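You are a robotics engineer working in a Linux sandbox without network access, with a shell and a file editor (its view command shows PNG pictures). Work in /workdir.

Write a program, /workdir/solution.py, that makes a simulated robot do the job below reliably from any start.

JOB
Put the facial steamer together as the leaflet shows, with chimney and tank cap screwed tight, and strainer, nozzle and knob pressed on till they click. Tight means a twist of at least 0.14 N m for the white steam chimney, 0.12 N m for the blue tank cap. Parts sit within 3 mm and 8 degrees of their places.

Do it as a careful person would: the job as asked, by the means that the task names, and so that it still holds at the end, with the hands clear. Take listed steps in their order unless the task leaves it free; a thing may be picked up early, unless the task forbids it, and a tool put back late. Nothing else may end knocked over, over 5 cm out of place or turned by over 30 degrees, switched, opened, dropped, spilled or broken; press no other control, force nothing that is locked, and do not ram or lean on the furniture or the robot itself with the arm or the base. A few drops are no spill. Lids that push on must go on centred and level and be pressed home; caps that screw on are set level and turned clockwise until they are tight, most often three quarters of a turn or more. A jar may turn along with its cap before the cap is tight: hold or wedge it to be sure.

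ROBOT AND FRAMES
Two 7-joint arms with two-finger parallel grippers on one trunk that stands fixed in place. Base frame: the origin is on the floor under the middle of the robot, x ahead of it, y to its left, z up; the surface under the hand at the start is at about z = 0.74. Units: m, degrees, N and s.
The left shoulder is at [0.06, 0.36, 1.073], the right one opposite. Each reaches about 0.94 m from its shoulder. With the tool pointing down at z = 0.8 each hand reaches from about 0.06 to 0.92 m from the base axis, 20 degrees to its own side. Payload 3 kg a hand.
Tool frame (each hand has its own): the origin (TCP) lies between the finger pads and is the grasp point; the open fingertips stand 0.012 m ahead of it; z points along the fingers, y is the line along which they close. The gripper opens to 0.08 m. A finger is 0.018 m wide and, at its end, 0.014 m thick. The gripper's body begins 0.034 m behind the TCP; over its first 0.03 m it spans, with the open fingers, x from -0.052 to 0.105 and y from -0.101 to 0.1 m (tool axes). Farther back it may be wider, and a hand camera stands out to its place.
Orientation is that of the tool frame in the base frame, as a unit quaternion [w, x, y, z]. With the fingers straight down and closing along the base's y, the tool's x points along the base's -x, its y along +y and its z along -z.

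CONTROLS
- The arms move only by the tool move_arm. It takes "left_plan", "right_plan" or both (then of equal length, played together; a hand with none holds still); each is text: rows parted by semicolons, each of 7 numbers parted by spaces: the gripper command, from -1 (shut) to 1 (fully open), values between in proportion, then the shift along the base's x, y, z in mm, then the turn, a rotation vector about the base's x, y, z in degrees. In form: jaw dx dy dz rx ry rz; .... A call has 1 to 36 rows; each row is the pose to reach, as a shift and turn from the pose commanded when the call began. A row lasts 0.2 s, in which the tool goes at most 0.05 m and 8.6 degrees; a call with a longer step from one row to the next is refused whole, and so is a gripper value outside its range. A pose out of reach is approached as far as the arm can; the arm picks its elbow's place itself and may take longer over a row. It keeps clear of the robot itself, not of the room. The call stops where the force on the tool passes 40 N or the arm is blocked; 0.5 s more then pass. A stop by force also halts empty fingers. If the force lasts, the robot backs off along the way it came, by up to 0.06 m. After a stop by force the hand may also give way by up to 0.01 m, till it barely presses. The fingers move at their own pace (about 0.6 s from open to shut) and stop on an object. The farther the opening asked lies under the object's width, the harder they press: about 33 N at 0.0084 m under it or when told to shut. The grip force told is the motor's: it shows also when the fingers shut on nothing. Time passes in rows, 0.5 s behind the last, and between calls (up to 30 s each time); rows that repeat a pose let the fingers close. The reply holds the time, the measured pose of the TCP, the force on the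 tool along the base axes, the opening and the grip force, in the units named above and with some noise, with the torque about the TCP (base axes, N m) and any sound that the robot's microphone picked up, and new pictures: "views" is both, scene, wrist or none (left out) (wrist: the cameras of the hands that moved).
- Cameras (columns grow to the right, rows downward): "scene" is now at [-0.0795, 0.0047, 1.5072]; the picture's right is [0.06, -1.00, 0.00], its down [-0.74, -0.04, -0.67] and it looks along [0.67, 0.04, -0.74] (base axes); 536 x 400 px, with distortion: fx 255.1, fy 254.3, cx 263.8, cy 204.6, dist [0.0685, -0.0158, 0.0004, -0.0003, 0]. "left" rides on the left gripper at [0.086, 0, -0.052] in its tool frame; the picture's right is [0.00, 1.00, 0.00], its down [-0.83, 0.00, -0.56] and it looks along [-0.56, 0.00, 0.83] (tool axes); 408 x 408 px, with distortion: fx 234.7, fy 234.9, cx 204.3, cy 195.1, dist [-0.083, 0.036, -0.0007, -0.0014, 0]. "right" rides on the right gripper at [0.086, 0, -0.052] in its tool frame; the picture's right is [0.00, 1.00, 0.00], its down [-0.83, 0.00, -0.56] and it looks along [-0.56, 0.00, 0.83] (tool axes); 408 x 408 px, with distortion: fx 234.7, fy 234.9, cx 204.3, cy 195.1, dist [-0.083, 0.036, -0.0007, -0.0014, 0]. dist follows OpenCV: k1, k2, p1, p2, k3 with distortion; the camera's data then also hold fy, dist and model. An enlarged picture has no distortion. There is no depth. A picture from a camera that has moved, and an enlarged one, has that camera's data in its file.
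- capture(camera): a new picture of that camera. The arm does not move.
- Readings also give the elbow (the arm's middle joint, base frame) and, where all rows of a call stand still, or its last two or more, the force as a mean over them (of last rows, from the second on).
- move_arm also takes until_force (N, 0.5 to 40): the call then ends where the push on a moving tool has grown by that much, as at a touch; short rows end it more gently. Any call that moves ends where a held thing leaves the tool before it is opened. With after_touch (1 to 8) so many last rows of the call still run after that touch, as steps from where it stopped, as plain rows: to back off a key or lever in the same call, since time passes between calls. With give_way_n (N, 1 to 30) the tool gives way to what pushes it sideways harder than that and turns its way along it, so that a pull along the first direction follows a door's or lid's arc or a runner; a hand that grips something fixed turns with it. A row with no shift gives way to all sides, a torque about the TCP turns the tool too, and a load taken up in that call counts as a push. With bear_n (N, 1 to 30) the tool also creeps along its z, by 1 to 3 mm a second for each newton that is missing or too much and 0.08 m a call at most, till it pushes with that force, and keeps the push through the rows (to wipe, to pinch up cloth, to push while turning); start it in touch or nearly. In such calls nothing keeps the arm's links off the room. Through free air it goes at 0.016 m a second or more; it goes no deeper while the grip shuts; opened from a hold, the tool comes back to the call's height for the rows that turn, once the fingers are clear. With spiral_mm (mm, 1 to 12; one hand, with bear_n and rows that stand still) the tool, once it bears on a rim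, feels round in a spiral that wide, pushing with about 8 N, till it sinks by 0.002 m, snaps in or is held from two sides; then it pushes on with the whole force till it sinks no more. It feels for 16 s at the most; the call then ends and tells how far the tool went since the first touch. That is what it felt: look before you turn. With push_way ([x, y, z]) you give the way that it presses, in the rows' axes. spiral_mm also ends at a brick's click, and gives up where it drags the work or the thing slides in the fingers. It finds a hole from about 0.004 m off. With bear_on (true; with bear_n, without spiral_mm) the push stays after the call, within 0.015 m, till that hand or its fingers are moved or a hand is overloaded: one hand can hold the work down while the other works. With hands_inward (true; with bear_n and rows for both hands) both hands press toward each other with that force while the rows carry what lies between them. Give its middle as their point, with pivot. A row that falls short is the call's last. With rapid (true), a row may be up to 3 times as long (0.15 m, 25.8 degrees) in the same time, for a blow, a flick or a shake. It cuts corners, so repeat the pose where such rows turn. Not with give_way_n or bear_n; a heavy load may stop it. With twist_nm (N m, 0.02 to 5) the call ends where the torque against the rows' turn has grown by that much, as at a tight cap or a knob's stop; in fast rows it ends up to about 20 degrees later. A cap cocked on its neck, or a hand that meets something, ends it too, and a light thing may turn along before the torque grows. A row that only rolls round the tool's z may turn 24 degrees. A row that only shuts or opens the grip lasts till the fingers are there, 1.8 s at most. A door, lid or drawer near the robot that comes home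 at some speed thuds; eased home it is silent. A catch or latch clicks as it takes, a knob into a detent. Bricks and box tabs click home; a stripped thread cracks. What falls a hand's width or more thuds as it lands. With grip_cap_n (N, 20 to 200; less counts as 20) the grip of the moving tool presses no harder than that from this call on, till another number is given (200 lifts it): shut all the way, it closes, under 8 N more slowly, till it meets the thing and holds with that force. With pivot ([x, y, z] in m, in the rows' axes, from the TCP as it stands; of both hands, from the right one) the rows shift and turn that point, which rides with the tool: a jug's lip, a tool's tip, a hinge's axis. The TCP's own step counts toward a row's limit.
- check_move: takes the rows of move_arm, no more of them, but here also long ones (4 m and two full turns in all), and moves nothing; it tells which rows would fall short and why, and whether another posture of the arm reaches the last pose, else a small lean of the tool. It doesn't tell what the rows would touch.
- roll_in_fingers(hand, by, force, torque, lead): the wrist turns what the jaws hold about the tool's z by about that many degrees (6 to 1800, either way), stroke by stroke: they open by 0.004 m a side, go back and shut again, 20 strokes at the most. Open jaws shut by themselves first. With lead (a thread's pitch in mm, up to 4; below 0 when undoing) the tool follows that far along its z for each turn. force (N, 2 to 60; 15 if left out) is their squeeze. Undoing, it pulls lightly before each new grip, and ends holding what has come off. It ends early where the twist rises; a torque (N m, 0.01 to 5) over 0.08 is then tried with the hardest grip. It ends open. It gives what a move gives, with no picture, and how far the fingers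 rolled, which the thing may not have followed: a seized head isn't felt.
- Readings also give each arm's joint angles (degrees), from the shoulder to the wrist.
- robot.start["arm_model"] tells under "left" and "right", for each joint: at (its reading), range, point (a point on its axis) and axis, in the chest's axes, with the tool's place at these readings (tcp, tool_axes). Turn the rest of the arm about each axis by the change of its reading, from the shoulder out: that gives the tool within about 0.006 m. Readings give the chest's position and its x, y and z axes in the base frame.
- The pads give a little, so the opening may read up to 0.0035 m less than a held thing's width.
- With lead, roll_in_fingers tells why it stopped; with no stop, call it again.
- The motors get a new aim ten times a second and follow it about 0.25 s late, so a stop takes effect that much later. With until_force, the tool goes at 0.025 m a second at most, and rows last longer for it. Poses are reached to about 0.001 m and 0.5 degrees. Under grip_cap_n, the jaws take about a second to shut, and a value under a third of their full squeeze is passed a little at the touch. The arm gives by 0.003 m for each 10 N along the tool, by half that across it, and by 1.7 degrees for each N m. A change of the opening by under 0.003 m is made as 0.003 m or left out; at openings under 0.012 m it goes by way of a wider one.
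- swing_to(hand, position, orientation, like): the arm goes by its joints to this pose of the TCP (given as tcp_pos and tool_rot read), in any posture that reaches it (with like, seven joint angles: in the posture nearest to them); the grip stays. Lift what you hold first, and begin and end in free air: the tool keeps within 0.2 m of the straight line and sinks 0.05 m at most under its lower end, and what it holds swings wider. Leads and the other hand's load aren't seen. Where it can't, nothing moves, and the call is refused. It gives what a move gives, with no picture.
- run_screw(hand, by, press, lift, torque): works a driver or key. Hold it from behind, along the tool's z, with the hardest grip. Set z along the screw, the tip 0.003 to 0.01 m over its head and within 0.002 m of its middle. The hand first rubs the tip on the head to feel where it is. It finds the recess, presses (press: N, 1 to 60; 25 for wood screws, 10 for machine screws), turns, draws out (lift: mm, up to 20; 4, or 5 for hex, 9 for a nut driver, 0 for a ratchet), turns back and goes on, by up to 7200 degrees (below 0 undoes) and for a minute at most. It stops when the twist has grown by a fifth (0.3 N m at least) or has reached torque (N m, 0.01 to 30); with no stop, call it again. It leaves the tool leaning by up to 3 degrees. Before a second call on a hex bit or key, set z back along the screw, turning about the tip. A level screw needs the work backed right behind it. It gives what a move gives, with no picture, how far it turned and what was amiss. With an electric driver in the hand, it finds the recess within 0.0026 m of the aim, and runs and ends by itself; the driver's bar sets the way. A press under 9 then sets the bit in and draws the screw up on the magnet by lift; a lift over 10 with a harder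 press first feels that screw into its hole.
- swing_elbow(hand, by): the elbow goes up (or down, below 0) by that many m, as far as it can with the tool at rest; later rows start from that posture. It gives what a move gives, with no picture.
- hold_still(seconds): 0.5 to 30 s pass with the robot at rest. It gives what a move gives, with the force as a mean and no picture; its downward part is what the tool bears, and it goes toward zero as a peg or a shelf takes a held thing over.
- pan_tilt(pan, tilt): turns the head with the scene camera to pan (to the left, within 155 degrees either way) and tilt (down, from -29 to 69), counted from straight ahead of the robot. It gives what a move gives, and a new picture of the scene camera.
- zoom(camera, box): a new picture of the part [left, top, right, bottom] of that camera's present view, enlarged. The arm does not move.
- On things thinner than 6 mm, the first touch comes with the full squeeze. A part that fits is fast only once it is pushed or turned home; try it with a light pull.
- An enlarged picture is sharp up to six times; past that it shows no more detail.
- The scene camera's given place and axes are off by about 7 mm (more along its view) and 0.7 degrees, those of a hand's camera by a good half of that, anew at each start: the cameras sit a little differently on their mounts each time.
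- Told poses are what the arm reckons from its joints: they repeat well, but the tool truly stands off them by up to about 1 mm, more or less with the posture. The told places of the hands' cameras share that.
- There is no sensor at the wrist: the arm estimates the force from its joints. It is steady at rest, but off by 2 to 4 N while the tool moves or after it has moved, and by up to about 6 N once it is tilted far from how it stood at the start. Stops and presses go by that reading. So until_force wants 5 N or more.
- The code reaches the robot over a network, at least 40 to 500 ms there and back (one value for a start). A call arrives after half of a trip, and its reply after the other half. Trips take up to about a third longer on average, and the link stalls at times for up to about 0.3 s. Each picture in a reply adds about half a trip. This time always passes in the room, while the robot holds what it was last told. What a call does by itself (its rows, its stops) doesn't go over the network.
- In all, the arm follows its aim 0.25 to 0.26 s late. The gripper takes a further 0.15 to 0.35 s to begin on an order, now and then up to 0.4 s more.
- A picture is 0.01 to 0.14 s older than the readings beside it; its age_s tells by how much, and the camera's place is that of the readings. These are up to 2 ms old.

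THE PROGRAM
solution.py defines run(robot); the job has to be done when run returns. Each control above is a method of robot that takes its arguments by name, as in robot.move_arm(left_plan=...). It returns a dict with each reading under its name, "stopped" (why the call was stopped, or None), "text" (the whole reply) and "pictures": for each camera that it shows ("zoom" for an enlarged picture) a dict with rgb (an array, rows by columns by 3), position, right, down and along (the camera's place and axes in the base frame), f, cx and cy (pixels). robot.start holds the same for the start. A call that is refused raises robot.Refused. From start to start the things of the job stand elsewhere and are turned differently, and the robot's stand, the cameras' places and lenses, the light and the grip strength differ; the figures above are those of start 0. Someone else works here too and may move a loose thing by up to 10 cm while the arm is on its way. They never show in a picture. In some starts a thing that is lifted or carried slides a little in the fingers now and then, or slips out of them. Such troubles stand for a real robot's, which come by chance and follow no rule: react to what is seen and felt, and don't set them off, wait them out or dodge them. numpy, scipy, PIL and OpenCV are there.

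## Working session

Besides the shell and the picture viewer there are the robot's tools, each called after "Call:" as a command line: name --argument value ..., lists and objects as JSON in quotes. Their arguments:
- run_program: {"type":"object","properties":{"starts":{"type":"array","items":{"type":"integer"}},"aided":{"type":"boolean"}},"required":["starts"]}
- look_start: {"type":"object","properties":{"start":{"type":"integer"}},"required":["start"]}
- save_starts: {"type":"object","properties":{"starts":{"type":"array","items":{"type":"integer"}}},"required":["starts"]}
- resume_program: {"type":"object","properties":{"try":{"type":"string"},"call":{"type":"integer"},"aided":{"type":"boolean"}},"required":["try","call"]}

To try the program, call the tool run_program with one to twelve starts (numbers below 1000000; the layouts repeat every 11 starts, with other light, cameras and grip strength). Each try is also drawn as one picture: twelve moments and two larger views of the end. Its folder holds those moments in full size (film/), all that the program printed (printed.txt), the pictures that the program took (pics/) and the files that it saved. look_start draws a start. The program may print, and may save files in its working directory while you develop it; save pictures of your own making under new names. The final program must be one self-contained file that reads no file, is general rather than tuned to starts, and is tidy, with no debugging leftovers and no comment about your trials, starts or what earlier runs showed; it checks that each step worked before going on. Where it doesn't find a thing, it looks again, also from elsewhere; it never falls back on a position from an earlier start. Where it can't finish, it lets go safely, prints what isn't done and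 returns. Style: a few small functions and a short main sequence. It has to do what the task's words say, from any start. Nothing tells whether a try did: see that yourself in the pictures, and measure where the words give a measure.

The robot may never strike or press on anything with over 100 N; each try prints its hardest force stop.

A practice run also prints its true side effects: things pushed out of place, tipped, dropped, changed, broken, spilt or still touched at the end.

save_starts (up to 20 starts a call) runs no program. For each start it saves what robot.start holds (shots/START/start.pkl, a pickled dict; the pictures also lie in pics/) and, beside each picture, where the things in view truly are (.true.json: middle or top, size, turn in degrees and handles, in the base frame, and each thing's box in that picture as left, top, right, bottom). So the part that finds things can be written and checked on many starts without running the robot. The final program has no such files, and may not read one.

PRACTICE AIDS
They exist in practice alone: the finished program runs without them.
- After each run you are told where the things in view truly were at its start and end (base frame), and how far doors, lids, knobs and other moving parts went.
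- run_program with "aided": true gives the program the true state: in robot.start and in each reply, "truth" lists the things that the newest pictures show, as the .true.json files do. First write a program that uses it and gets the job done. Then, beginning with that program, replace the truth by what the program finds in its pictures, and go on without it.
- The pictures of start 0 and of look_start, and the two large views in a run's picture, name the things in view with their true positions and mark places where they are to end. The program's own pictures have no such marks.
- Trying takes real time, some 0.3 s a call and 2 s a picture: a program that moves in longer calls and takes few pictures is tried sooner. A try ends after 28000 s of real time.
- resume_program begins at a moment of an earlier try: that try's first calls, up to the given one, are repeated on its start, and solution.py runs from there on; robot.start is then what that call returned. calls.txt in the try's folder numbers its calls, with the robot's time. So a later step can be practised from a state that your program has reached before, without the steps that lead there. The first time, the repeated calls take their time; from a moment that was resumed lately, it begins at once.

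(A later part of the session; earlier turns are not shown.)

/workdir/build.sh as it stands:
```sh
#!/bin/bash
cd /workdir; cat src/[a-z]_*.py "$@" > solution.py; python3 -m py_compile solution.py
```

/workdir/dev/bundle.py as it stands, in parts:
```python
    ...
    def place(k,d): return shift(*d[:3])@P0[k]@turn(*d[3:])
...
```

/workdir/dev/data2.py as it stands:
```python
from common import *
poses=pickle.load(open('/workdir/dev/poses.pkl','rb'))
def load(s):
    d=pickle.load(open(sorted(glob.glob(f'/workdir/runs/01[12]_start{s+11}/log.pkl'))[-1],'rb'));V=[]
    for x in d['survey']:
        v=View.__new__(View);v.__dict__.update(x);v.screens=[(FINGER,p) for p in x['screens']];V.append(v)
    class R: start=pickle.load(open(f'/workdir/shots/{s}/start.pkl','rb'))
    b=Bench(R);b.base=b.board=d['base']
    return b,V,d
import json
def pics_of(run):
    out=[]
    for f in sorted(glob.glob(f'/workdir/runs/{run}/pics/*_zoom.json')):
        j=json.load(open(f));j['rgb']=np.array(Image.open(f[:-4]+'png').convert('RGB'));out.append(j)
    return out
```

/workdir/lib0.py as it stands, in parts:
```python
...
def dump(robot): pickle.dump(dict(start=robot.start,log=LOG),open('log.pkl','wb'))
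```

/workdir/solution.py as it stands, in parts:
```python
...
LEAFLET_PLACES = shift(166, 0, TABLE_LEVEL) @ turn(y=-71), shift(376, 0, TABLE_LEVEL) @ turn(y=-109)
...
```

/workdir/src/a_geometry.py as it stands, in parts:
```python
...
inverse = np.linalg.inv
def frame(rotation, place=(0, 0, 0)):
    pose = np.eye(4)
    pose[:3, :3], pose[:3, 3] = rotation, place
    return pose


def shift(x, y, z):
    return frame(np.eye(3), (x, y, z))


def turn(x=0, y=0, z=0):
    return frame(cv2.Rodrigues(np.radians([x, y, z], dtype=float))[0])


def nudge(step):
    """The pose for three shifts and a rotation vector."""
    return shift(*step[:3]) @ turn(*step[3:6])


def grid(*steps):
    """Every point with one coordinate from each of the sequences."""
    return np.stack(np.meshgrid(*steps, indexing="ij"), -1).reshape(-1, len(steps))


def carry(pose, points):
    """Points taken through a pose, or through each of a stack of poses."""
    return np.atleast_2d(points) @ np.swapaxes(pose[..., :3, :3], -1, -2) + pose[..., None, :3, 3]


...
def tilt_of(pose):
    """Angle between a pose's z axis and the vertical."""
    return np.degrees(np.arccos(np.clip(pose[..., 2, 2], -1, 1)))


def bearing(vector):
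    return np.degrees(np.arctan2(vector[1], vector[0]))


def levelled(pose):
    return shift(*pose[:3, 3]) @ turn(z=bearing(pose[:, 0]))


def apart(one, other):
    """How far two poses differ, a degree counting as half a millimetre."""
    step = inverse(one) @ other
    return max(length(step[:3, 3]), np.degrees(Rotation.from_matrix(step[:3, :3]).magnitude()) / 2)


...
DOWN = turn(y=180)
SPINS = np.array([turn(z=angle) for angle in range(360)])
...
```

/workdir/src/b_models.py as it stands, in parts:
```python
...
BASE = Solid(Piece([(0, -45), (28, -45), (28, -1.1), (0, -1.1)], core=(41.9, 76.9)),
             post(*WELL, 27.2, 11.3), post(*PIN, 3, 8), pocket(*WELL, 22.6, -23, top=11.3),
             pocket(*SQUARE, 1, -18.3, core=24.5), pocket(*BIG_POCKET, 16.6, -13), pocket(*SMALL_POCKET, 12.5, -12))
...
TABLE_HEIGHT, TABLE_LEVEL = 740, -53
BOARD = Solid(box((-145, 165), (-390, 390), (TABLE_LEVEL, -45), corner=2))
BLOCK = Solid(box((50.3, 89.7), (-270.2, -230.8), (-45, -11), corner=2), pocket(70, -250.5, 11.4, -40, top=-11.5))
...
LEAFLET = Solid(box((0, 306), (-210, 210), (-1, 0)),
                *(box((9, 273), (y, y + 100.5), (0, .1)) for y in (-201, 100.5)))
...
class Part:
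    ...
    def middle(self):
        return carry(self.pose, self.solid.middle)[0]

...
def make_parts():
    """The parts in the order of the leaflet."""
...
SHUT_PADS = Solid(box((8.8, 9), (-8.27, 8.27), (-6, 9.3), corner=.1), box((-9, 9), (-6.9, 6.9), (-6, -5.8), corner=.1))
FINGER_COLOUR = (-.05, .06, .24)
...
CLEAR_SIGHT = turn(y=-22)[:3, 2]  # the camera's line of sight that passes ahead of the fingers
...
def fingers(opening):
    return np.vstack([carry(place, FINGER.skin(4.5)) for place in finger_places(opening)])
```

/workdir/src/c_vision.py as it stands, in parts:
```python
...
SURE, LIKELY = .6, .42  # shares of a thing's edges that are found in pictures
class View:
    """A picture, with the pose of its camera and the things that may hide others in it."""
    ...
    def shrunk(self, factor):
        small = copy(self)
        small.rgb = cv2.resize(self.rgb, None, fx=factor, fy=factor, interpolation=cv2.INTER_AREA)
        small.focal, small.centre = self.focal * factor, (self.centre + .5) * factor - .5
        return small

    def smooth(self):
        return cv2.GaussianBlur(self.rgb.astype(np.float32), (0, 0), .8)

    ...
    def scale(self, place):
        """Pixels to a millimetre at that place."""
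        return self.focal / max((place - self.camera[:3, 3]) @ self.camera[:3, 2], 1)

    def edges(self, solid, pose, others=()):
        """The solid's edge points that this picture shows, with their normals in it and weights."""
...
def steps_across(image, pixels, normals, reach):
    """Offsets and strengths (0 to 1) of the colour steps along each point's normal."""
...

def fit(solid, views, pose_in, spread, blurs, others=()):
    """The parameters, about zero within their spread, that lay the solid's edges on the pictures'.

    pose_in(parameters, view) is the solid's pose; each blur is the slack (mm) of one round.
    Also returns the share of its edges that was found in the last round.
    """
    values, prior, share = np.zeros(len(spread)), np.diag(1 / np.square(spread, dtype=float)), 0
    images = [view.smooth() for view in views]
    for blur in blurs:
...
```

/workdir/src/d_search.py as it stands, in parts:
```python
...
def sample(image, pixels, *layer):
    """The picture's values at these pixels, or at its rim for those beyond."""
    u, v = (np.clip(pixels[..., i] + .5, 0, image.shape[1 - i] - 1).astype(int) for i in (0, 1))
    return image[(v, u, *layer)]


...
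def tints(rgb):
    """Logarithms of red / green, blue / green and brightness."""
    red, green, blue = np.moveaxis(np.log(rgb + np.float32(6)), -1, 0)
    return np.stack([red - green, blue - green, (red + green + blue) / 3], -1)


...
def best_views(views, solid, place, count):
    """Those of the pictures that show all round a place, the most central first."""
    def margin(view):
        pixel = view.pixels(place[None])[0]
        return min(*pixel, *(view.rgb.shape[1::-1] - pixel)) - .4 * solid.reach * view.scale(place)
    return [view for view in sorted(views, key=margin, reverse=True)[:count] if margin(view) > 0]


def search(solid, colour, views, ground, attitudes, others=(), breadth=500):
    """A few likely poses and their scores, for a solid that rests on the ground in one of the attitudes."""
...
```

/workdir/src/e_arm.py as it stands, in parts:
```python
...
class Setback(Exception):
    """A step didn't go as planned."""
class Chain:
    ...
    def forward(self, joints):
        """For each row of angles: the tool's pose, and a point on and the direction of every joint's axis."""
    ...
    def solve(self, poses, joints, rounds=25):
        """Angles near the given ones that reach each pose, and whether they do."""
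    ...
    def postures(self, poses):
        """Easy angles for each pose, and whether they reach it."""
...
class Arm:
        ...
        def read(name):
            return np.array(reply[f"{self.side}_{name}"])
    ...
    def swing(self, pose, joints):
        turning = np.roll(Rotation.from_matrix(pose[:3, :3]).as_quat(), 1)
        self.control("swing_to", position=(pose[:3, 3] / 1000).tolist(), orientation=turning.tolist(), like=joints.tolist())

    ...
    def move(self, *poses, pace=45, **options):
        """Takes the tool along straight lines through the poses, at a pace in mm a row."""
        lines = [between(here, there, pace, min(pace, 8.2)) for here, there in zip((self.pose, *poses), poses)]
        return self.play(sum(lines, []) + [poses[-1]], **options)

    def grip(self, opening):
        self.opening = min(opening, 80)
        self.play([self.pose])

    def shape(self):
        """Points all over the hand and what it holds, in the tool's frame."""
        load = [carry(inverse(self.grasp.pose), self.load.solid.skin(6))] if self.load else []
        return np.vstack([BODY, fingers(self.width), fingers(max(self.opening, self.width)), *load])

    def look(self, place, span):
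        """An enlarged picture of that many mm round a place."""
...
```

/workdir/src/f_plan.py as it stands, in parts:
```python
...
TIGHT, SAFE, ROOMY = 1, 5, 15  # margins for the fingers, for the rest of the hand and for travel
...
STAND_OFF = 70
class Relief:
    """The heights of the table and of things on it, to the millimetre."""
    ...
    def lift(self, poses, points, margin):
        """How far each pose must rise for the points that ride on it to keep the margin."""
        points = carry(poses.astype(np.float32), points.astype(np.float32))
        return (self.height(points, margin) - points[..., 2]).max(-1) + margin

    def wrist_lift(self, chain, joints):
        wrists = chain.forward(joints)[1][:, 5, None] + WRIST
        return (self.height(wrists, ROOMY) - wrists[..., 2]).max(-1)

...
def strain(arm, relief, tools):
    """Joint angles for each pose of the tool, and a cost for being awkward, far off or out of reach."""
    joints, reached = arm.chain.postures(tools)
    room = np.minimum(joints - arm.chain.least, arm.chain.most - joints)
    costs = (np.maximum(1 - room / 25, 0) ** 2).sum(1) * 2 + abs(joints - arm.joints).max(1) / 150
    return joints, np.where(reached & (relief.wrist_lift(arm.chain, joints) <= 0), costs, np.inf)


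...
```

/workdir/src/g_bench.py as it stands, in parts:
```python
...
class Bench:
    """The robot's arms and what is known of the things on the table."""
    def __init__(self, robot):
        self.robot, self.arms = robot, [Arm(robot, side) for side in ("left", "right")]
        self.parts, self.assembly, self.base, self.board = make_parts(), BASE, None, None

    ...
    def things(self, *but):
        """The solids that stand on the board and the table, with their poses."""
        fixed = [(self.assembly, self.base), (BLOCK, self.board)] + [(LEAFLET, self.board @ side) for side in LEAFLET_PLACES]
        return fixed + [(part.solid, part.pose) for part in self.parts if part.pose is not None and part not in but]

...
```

```bash
cd /workdir && python3 - <<'EOF'
s=open('src/c_vision.py').read()
s=s[:s.index('def fit(')]+'''def fit(solid, start, pivot, views, spread, blurs, others):
    """The pose that lays the solid's edges on the pictures', and the share of its edges found there.

    It may shift and turn about the pivot by about the spread; each blur is the slack (mm) of one round.
    """
    values, prior, share = np.zeros(6), np.diag(1 / (np.square(spread) + 1e-6)), 0
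    images, rest = [view.smooth() for view in views], inverse(pivot) @ start
    for blur in blurs:
        pose, *probes = (pivot @ nudge(values + probe) @ rest for probe in .01 * np.eye(7, 6, -1))
        sights = []
        for view, image in zip(views, images):
            points, normals, weights = view.edges(solid, pose, others)
            if len(points) > 5:
                pixels = view.pixels(points, pose)
                slack = max(blur * view.scale(carry(pose, solid.middle)[0]), .8)
                slopes = ((view.pixels(points, np.array(probes)) - pixels) * normals).sum(-1).T / .01
                sights.append((slopes, weights, slack, *steps_across(image, pixels, normals, int(3 * slack))))
        step = np.zeros(6)
        for _ in range(4):
            matrix, pull, found, total = prior.copy(), -prior @ values, 0, 1e-9
            for slopes, weights, slack, offsets, strengths in sights:
                belief = strengths * np.exp(-.5 * ((offsets - (slopes @ step)[:, None]) / slack) ** 2)
                trust = weights / (belief.sum(1) + .25) / slack ** 2
                matrix += slopes.T @ (slopes * (trust * belief.sum(1))[:, None])
                pull += slopes.T @ (trust * (belief * offsets).sum(1))
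                found, total = found + weights @ belief.max(1), total + weights.sum()
            step, share = np.linalg.solve(matrix, pull), found / total
        values += step
    return pivot @ nudge(values) @ rest, share


def settle(solid, starts, views, spread, blurs, others=(), pivot=None, enough=1):
    """The best fit from any of the starts, or the first good enough; by default about level axes in the middle."""
    best = starts[0], 0
    for start in starts:
        about = shift(*carry(start, solid.middle)[0]) if pivot is None else pivot
        best = max(best, fit(solid, start, about, views, spread, blurs, others), key=lambda found: found[1])
        if best[1] > enough:
            break
    return best
'''
open('src/c_vision.py','w').write(s)

s=open('src/g_bench.py').read()
s=s.replace("self.parts, self.assembly, self.base, self.board = make_parts(), BASE, None, None","self.parts, self.assembly = make_parts(), BASE\n        self.base = self.board = self.leaflet = None")
s=s.replace("[(self.assembly, self.base), (BLOCK, self.board)] + [(LEAFLET, self.board @ side) for side in LEAFLET_PLACES]","[(self.assembly, self.base), (BLOCK, self.board), (LEAFLET, self.leaflet)]")
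open('src/g_bench.py','w').write(s)
EOF
cat > src/i_find.py <<'EOF'


# ---------------------------------------------------------------- finding things

def calibrate(arm):
    """Finds how the hand's camera sits on its mount, and what white looks like to it, from the shut fingers."""
    arm.grip(0)
    view = arm.look(arm.pose[:3, 3], 48)
    view.screens, starts = [], [arm.pose @ shift(0, y, z) for y, z in grid(range(-9, 10, 3), range(-12, 13, 3))]
    rough, share = settle(SHUT_PADS, starts, [view.shrunk(.5)], (4, 4, 4, 0, 0, 0), (2, 1.5, 1, .7, .5, .3))
    if share < LIKELY:
        raise Setback(f"the {arm.side} camera doesn't show its fingers")
    pads = settle(SHUT_PADS, [rough], [view], (4, 4, 4, 0, 0, 0), (.5, .3, .2, .1, .1))[0]
    arm.mount_error = inverse(view.told) @ arm.pose @ inverse(pads) @ view.told
    white = carry(pads, grid([9], (-11, -10, 10, 11), (-3, 0, 3, 6)))
    arm.white, arm.opening = np.median(tints(sample(view.rgb, view.pixels(white))), 0) - FINGER_COLOUR, 80


def find_base(bench):
    """Looks for the base and the leaflet with the head's camera, turning the head if need be."""
    table = Relief(TABLE_HEIGHT, [])
    for pan in (0, 25, -25):
        bench.robot.pan_tilt(pan=pan, tilt=47)
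        view = View(bench.robot.zoom(camera="scene", box=[108, 80, 428, 320])["pictures"]["zoom"])
        view.white = np.percentile(tints(view.rgb).reshape(-1, 3), (50, 50, 85), 0).diagonal()
        starts = [pose for pose, _ in search(BASE, (0, 0, 0), [view], table, SPINS[range(-60, 61, 8)], breadth=4000)]
        base, share = settle(BASE, starts, [view], (15, 15, 10, .5, .5, 5), (10, 7, 5, 3, 2))
        if share > LIKELY:
            starts = [base @ shift(x, y, TABLE_LEVEL) @ turn(y=-60) for x, y in grid((175, 195), range(-45, 46, 15))]
            leaflet = settle(LEAFLET, starts, [view], (10, 10, 3, 0, 0, 3), (10, 7, 5, 3, 2))[0]
            bench.base = bench.board = levelled(shift(0, 0, TABLE_HEIGHT - TABLE_LEVEL - base[2, 3]) @ base)
            bench.leaflet = bench.base @ inverse(base) @ leaflet
            return
    raise Setback("the steamer's base is not in sight")


def survey(bench, heading):
    """Pictures of the board and the table round it."""
    places = [(x * way, y, TABLE_LEVEL) for y, way in zip(range(-440, 441, 220), (1, -1, 1, -1, 1)) for x in (-190, 0, 190)]
    return sum((observe(bench, place, 380, heading) for place in carry(bench.board, places)), [])
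EOF
cat > src/h_travel.py <<'EOF'


# ---------------------------------------------------------------- moving about

def travel(bench, arm, goal, near=None):
    """Takes the tool to a pose by an even turn of every joint, lifted clear of everything on the way."""
    for other in bench.arms:
        if other is not arm and apart(other.pose, other.home) > 30 and goal is not arm.home:
            travel(bench, other, other.home)
    joints = (arm.chain.postures(goal[None]) if near is None else arm.chain.solve(goal[None], near[None]))[0][0]
    line = np.linspace(arm.joints, joints, 2 * int(max(apart(arm.pose, goal) / 42, abs(joints - arm.joints).max() / 8)) + 3)
    poses, relief = arm.chain.forward(line)[0], bench.relief(arm.load)
    poses[0], poses[-1] = arm.pose, goal
    lifts = np.maximum(relief.lift(poses, arm.shape(), ROOMY), relief.wrist_lift(arm.chain, line))
    needed = maximum_filter1d(poses[:, 2, 3] + lifts, 5)
    poses[:, 2, 3] = np.maximum(poses[:, 2, 3], np.minimum(np.maximum.accumulate(needed), np.maximum.accumulate(needed[::-1])[::-1]))
    if not arm.move(*poses[::2], goal):
        raise Setback(f"the {arm.side} arm was stopped on its way")
    if apart(arm.pose, goal) > 5:
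        high = poses[:, 2, 3].max() + 80
        arm.move(shift(0, 0, high - arm.pose[2, 3]) @ arm.pose)
        arm.swing(shift(0, 0, high - goal[2, 3]) @ goal, joints)
        if not arm.move(goal) or apart(arm.pose, goal) > 5:
            raise Setback(f"the {arm.side} arm doesn't get there")


def observe(bench, place, distance, heading=0):
    """A picture of a place from about that far and that heading, taken by the empty hand that gets there best."""
    relief, tries = bench.relief(), grid((0, -30, 30, -60, 60), (0, 15, 30))
    tools = np.array([turn(z=heading + aside) @ turn(y=-tilt) @ DOWN for aside, tilt in tries])
    options = []
    for arm in (arm for arm in bench.arms if not arm.load):
        tools[:, :3, 3] = place - tools[:, :3, :3] @ (arm.mount[:3, 3] + distance * CLEAR_SIGHT)
        tools[:, 2, 3] += np.maximum(relief.lift(tools, arm.shape(), ROOMY), 0)
        joints, costs = strain(arm, relief, tools)
        costs += abs(tries).sum(1) / 30 + abs(place[1] - arm.home[1, 3]) / 200
        options.append((costs.min(), arm, tools[costs.argmin()].copy(), joints[costs.argmin()]))
    cost, arm, tool, joints = min(options, key=lambda option: option[0])
    if np.isinf(cost):
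        return []
    arm.opening = 80
    travel(bench, arm, tool, joints)
    return [arm.look(place, 1.2 * distance)]
EOF
cat > dev/exp3.py <<'EOF'

import sys,pickle,time
def run(robot):
    sys.stdout=open('out.txt','w');np.set_printoptions(suppress=True,precision=2)
    bench=Bench(robot);out={}
    for arm in bench.arms: travel(bench,arm,arm.home);calibrate(arm);print(arm.side,arm.mount_error[:3,3],arm.white,time.process_time(),flush=True)
    find_base(bench);print('scene base',bench.base[:3,3],bearing(bench.base[:,0]),bench.leaflet[:3,3],time.process_time(),flush=True)
    V=survey(bench,0);print(len(V),time.process_time(),flush=True)
    def plain(v): return {k:x for k,x in v.__dict__.items() if k!='screens'}|{'screens':[p for _,p in v.screens]}
    out.update(base=bench.base,leaflet=bench.leaflet,survey=[plain(v) for v in V],mount={a.side:a.mount_error for a in bench.arms})
    pickle.dump(out,open('log.pkl','wb'))
EOF
./build.sh dev/exp3.py; cd dev; cat > t.py <<'EOF'
from data2 import *
for s in range(11):
    b,V,d=load(s);P=pics_of(f'01{1 if s==3 else 2}_start{s+11}')[0]
    class R:
        def pan_tilt(s,**k): pass
        def zoom(s,**k): return {'pictures':{'zoom':P}}
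    b.robot=R();t0=time.time();find_base(b);Q=inverse(b.base)@b.leaflet
    print(s,b.base[:3,3],bearing(b.base[:,0]).round(1),Q[:3,3],bearing(Q[:,0]).round(1),'%.1fs'%(time.time()-t0))
EOF
python3 t.py
```

```text
0 [626.77  19.52 793.  ] 0.4 [182.09  31.81 -53.41] -1.8 2.9s
1 [641.37   6.63 793.  ] -0.8 [197.02  36.42 -55.12] -1.1 3.7s
2 [650.08  58.06 793.  ] -0.4 [188.5  -20.35 -53.43] 0.2 4.2s
3 [652.53 -38.88 793.  ] -1.3 [197.47  -7.73 -56.18] -0.4 3.2s
4 [690.88  16.54 793.  ] 0.4 [179.52  -1.1  -53.76] -0.0 4.0s
5 [682.53 161.85 793.  ] 0.9 [192.55  -1.5  -52.47] 1.2 4.1s
6 [680.18  15.95 793.  ] -0.1 [185.28 -17.89 -52.51] -2.8 2.2s
7 [657.17 -75.62 793.  ] 0.1 [178.95   1.87 -51.74] -0.6 2.6s
8 [694.15 123.01 793.  ] 0.8 [178.42   2.17 -52.03] 0.0 3.8s
9 [676.15 161.32 793.  ] 0.1 [198.06  21.14 -58.43] -0.1 3.3s
10 [628.82  17.57 793.  ] -0.3 [194.41  14.75 -54.26] -1.1 3.8s
```

```bash
cd /workdir && cat >> src/i_find.py <<'EOF'


def locate_base(bench, views, starts=None):
    """Fits the base, with what is mounted on it, near where it was. Returns its pose as these pictures have it."""
    starts = starts or [shift(*step, 0) @ bench.base for step in sorted(grid((0, -14, 14), (0, -14, 14)), key=length)]
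    pose, share = settle(bench.assembly, starts, views, (8, 8, 2, .3, .3, 3), (6, 4, 3, 2, 1.3, .8, .5),
                         bench.things()[1:], enough=SURE)
    if share < LIKELY:
        raise Setback("the steamer's base is not where it was")
    bench.base = levelled(pose)
    return pose


def attitudes_of(part):
    """The ways a part may rest: on either end, tipped over an edge, or on its side."""
    spins = SPINS[:1 if part.solid.round else 90:15]
    tips = [turn(z=heading) @ turn(y=tilt) for heading, tilt in grid(range(0, 360, 90), (12, 22, 32))]
    standing = [tip @ spin for tip in (np.eye(4), DOWN, *tips) for spin in spins]
    return np.array([*standing, *(SPINS[::15] @ turn(y=part.lying) if part.lying else ())])


def steadied(part, pose):
    """The nearest attitude in which the part rests on a level surface."""
    tilt = min((0, part.lying, 180), key=lambda angle: abs(angle - tilt_of(pose)))
    side = bearing(pose[2]) if part.solid.round else 90 * round(bearing(pose[2]) / 90)
    up = (pose @ turn(z=side) @ turn(y=tilt))[:3, 2]
    return frame(Rotation.align_vectors([0, 0, 1], up)[0].as_matrix() @ pose[:3, :3])


def examine(bench, part, start, views, blurs):
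    """The part's pose near the start, at rest on the level unless the pictures tell otherwise; and its share."""
    solid, others = part.solid, bench.things(part)
    free, free_share = settle(solid, [start], views, (8, 8, 3, 8, 8, 15), blurs, others)
    rested = bench.ground().rest(solid, steadied(part, free), carry(free, solid.middle))
    steady, share = settle(solid, rested, views, (8, 8, .6, 0, 0, 15), blurs, others)
    return (steady, share) if share > free_share - .04 else (free, free_share)


def recognise(bench, part, views, blurs):
    """Poses at which the pictures may show the part, the likeliest first, each with its share of edges."""
    found = []
    for pose, score in search(part.solid, part.colour, views, bench.ground(), attitudes_of(part), bench.things(part)):
        nearest = best_views(views, part.solid, carry(pose, part.solid.middle)[0], 3)
        pose, share = examine(bench, part, pose, nearest, blurs)
        found.append((share ** 2 * score ** .5, pose, share))
    return [entry[1:] for entry in sorted(found, key=lambda entry: -entry[0])]


def find(bench, part, views):
    """The part's pose in the pictures, looked at from close by where they leave doubt; or None."""
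    for pose, share in recognise(bench, part, views, FAR_BLURS):
        if share < SURE:
            place = carry(pose, part.solid.middle)[0]
            close = observe(bench, place, 220, 40, 200) + observe(bench, place, 220, -40, 200)
            pose, share = recognise(bench, part, close, NEAR_BLURS)[0] if close else (pose, 0)
        if share > LIKELY:
            return pose
    return None


def take_stock(bench, heading=0):
    """Surveys the table and finds the base and the loose parts, the largest first."""
    views = survey(bench, heading)
    try:
        locate_base(bench, views)
    except Setback:
        spins, ground = SPINS[::8], Relief(bench.board[2, 3] + BOARD.high[2], [])
        locate_base(bench, views, [pose for pose, _ in search(BASE, (0, 0, 0), views, ground, spins, breadth=2000)])
    if not bench.surveyed:
        bench.board, bench.leaflet = bench.base, bench.base @ inverse(bench.board) @ bench.leaflet
        bench.leaflet = settle(LEAFLET, [bench.leaflet], views, (5, 5, 2, 0, 0, 1), (4, 3, 2, 1.5))[0]
        bench.surveyed = True
    loose = [part for part in bench.parts if part.state != "done" and not bench.holder(part)]
    for part in loose:
        nearest = part.pose is not None and best_views(views, part.solid, part.middle, 3)
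        if nearest:
            pose, share = examine(bench, part, part.pose, nearest, FAR_BLURS)
            part.pose = pose if share > SURE else None
    for part in sorted(loose, key=lambda part: -part.solid.reach):
        if part.pose is None:
            part.pose = find(bench, part, views)
EOF
cat > src/j_handle.py <<'EOF'


# ---------------------------------------------------------------- handling parts

def reach_for(bench, part, stance):
    """Brings the open fingers round a part, looking at it on the way. False if it stands elsewhere than thought."""
    arm, tool = stance.arm, stance.tool
    arm.opening = stance.opening
    travel(bench, arm, tool @ shift(0, 0, -STAND_OFF), stance.joints)
    views = []
    for back in (25, 0):
        before, views = part.pose, views + [arm.look(part.middle, 2 * part.solid.reach + 40)]
        part.pose, share = examine(bench, part, before, views, NEAR_BLURS)
        if share < LIKELY:
            part.pose = before
            raise Setback(f"the {part.name} is not where it was")
        if apart(before, part.pose) > 4:
            arm.move(arm.pose @ shift(0, 0, back - 25 - 20 * (not back)))
            return False
        tool = part.pose @ inverse(before) @ tool
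        if not arm.move(tool @ shift(0, 0, -back), pace=5, until_force=10):
            raise Setback(f"the fingers met something on the way to the {part.name}")
    return True
EOF
grep -n "heard" -r runs/00[89]_start*/out.txt runs/010_start4/out.txt | cut -c1-300; sed -n '/nozzle press/,+22p' runs/008_start0/out.txt | cut -c1-250
```

```text
runs/008_start0/out.txt:97:heard: snap
nozzle press     [652.4  59.8 904.7] cmd [  0.3   0.1 -12.6] F [-14.2   3.9  25. ] T [ 0.34 -0.08 -0.05] w 43.2 g 32 | None | 
time_s: 218.2
left_tcp_pos: [0.6524, 0.0598, 0.9047]
left_tool_rot: [-0.001, -0.002, 1.0, -0.003]
left_force: [-14.2, 3.9, 25.0]
left_wrist_torque: [0.34, -0.08, -0.05]
left_width: 0.0432
left_grip_force: 32.4
left_joint angles: [8.6, 32.8, 20.6, 99.8, -14.0, 50.0, 35.5]
left_elbow: [0.2891, 0.2961, 1.2969]
right_tcp_pos: [0.3991, -0.4793, 1.0503]
right_tool_rot: [0.0, 0.001, 1.0, 0.0]
right_force: [0.3, 0.7, -0.1]
right_wrist_torque: [-0.26, -0.05, 0.04]
right_width: 0.08
right_grip_force: 0.1
right_joint angles: [0.1, -34.0, -18.7, 153.1, -11.9, 60.1, -9.5]
right_elbow: [-0.052, -0.3871, 1.3791]
left joints allow a turn about the tool's z of: [270.0, -120.0]
chest position: [-0.0009, -0.0002, 1.0732]
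chest axes: [[1.0, 0.0, 0.0009], [0.0, 1.0, -0.0001], [-0.0009, 0.0001, 1.0]]
head pan, tilt: [3.2, 47.7]
heard: snap
```

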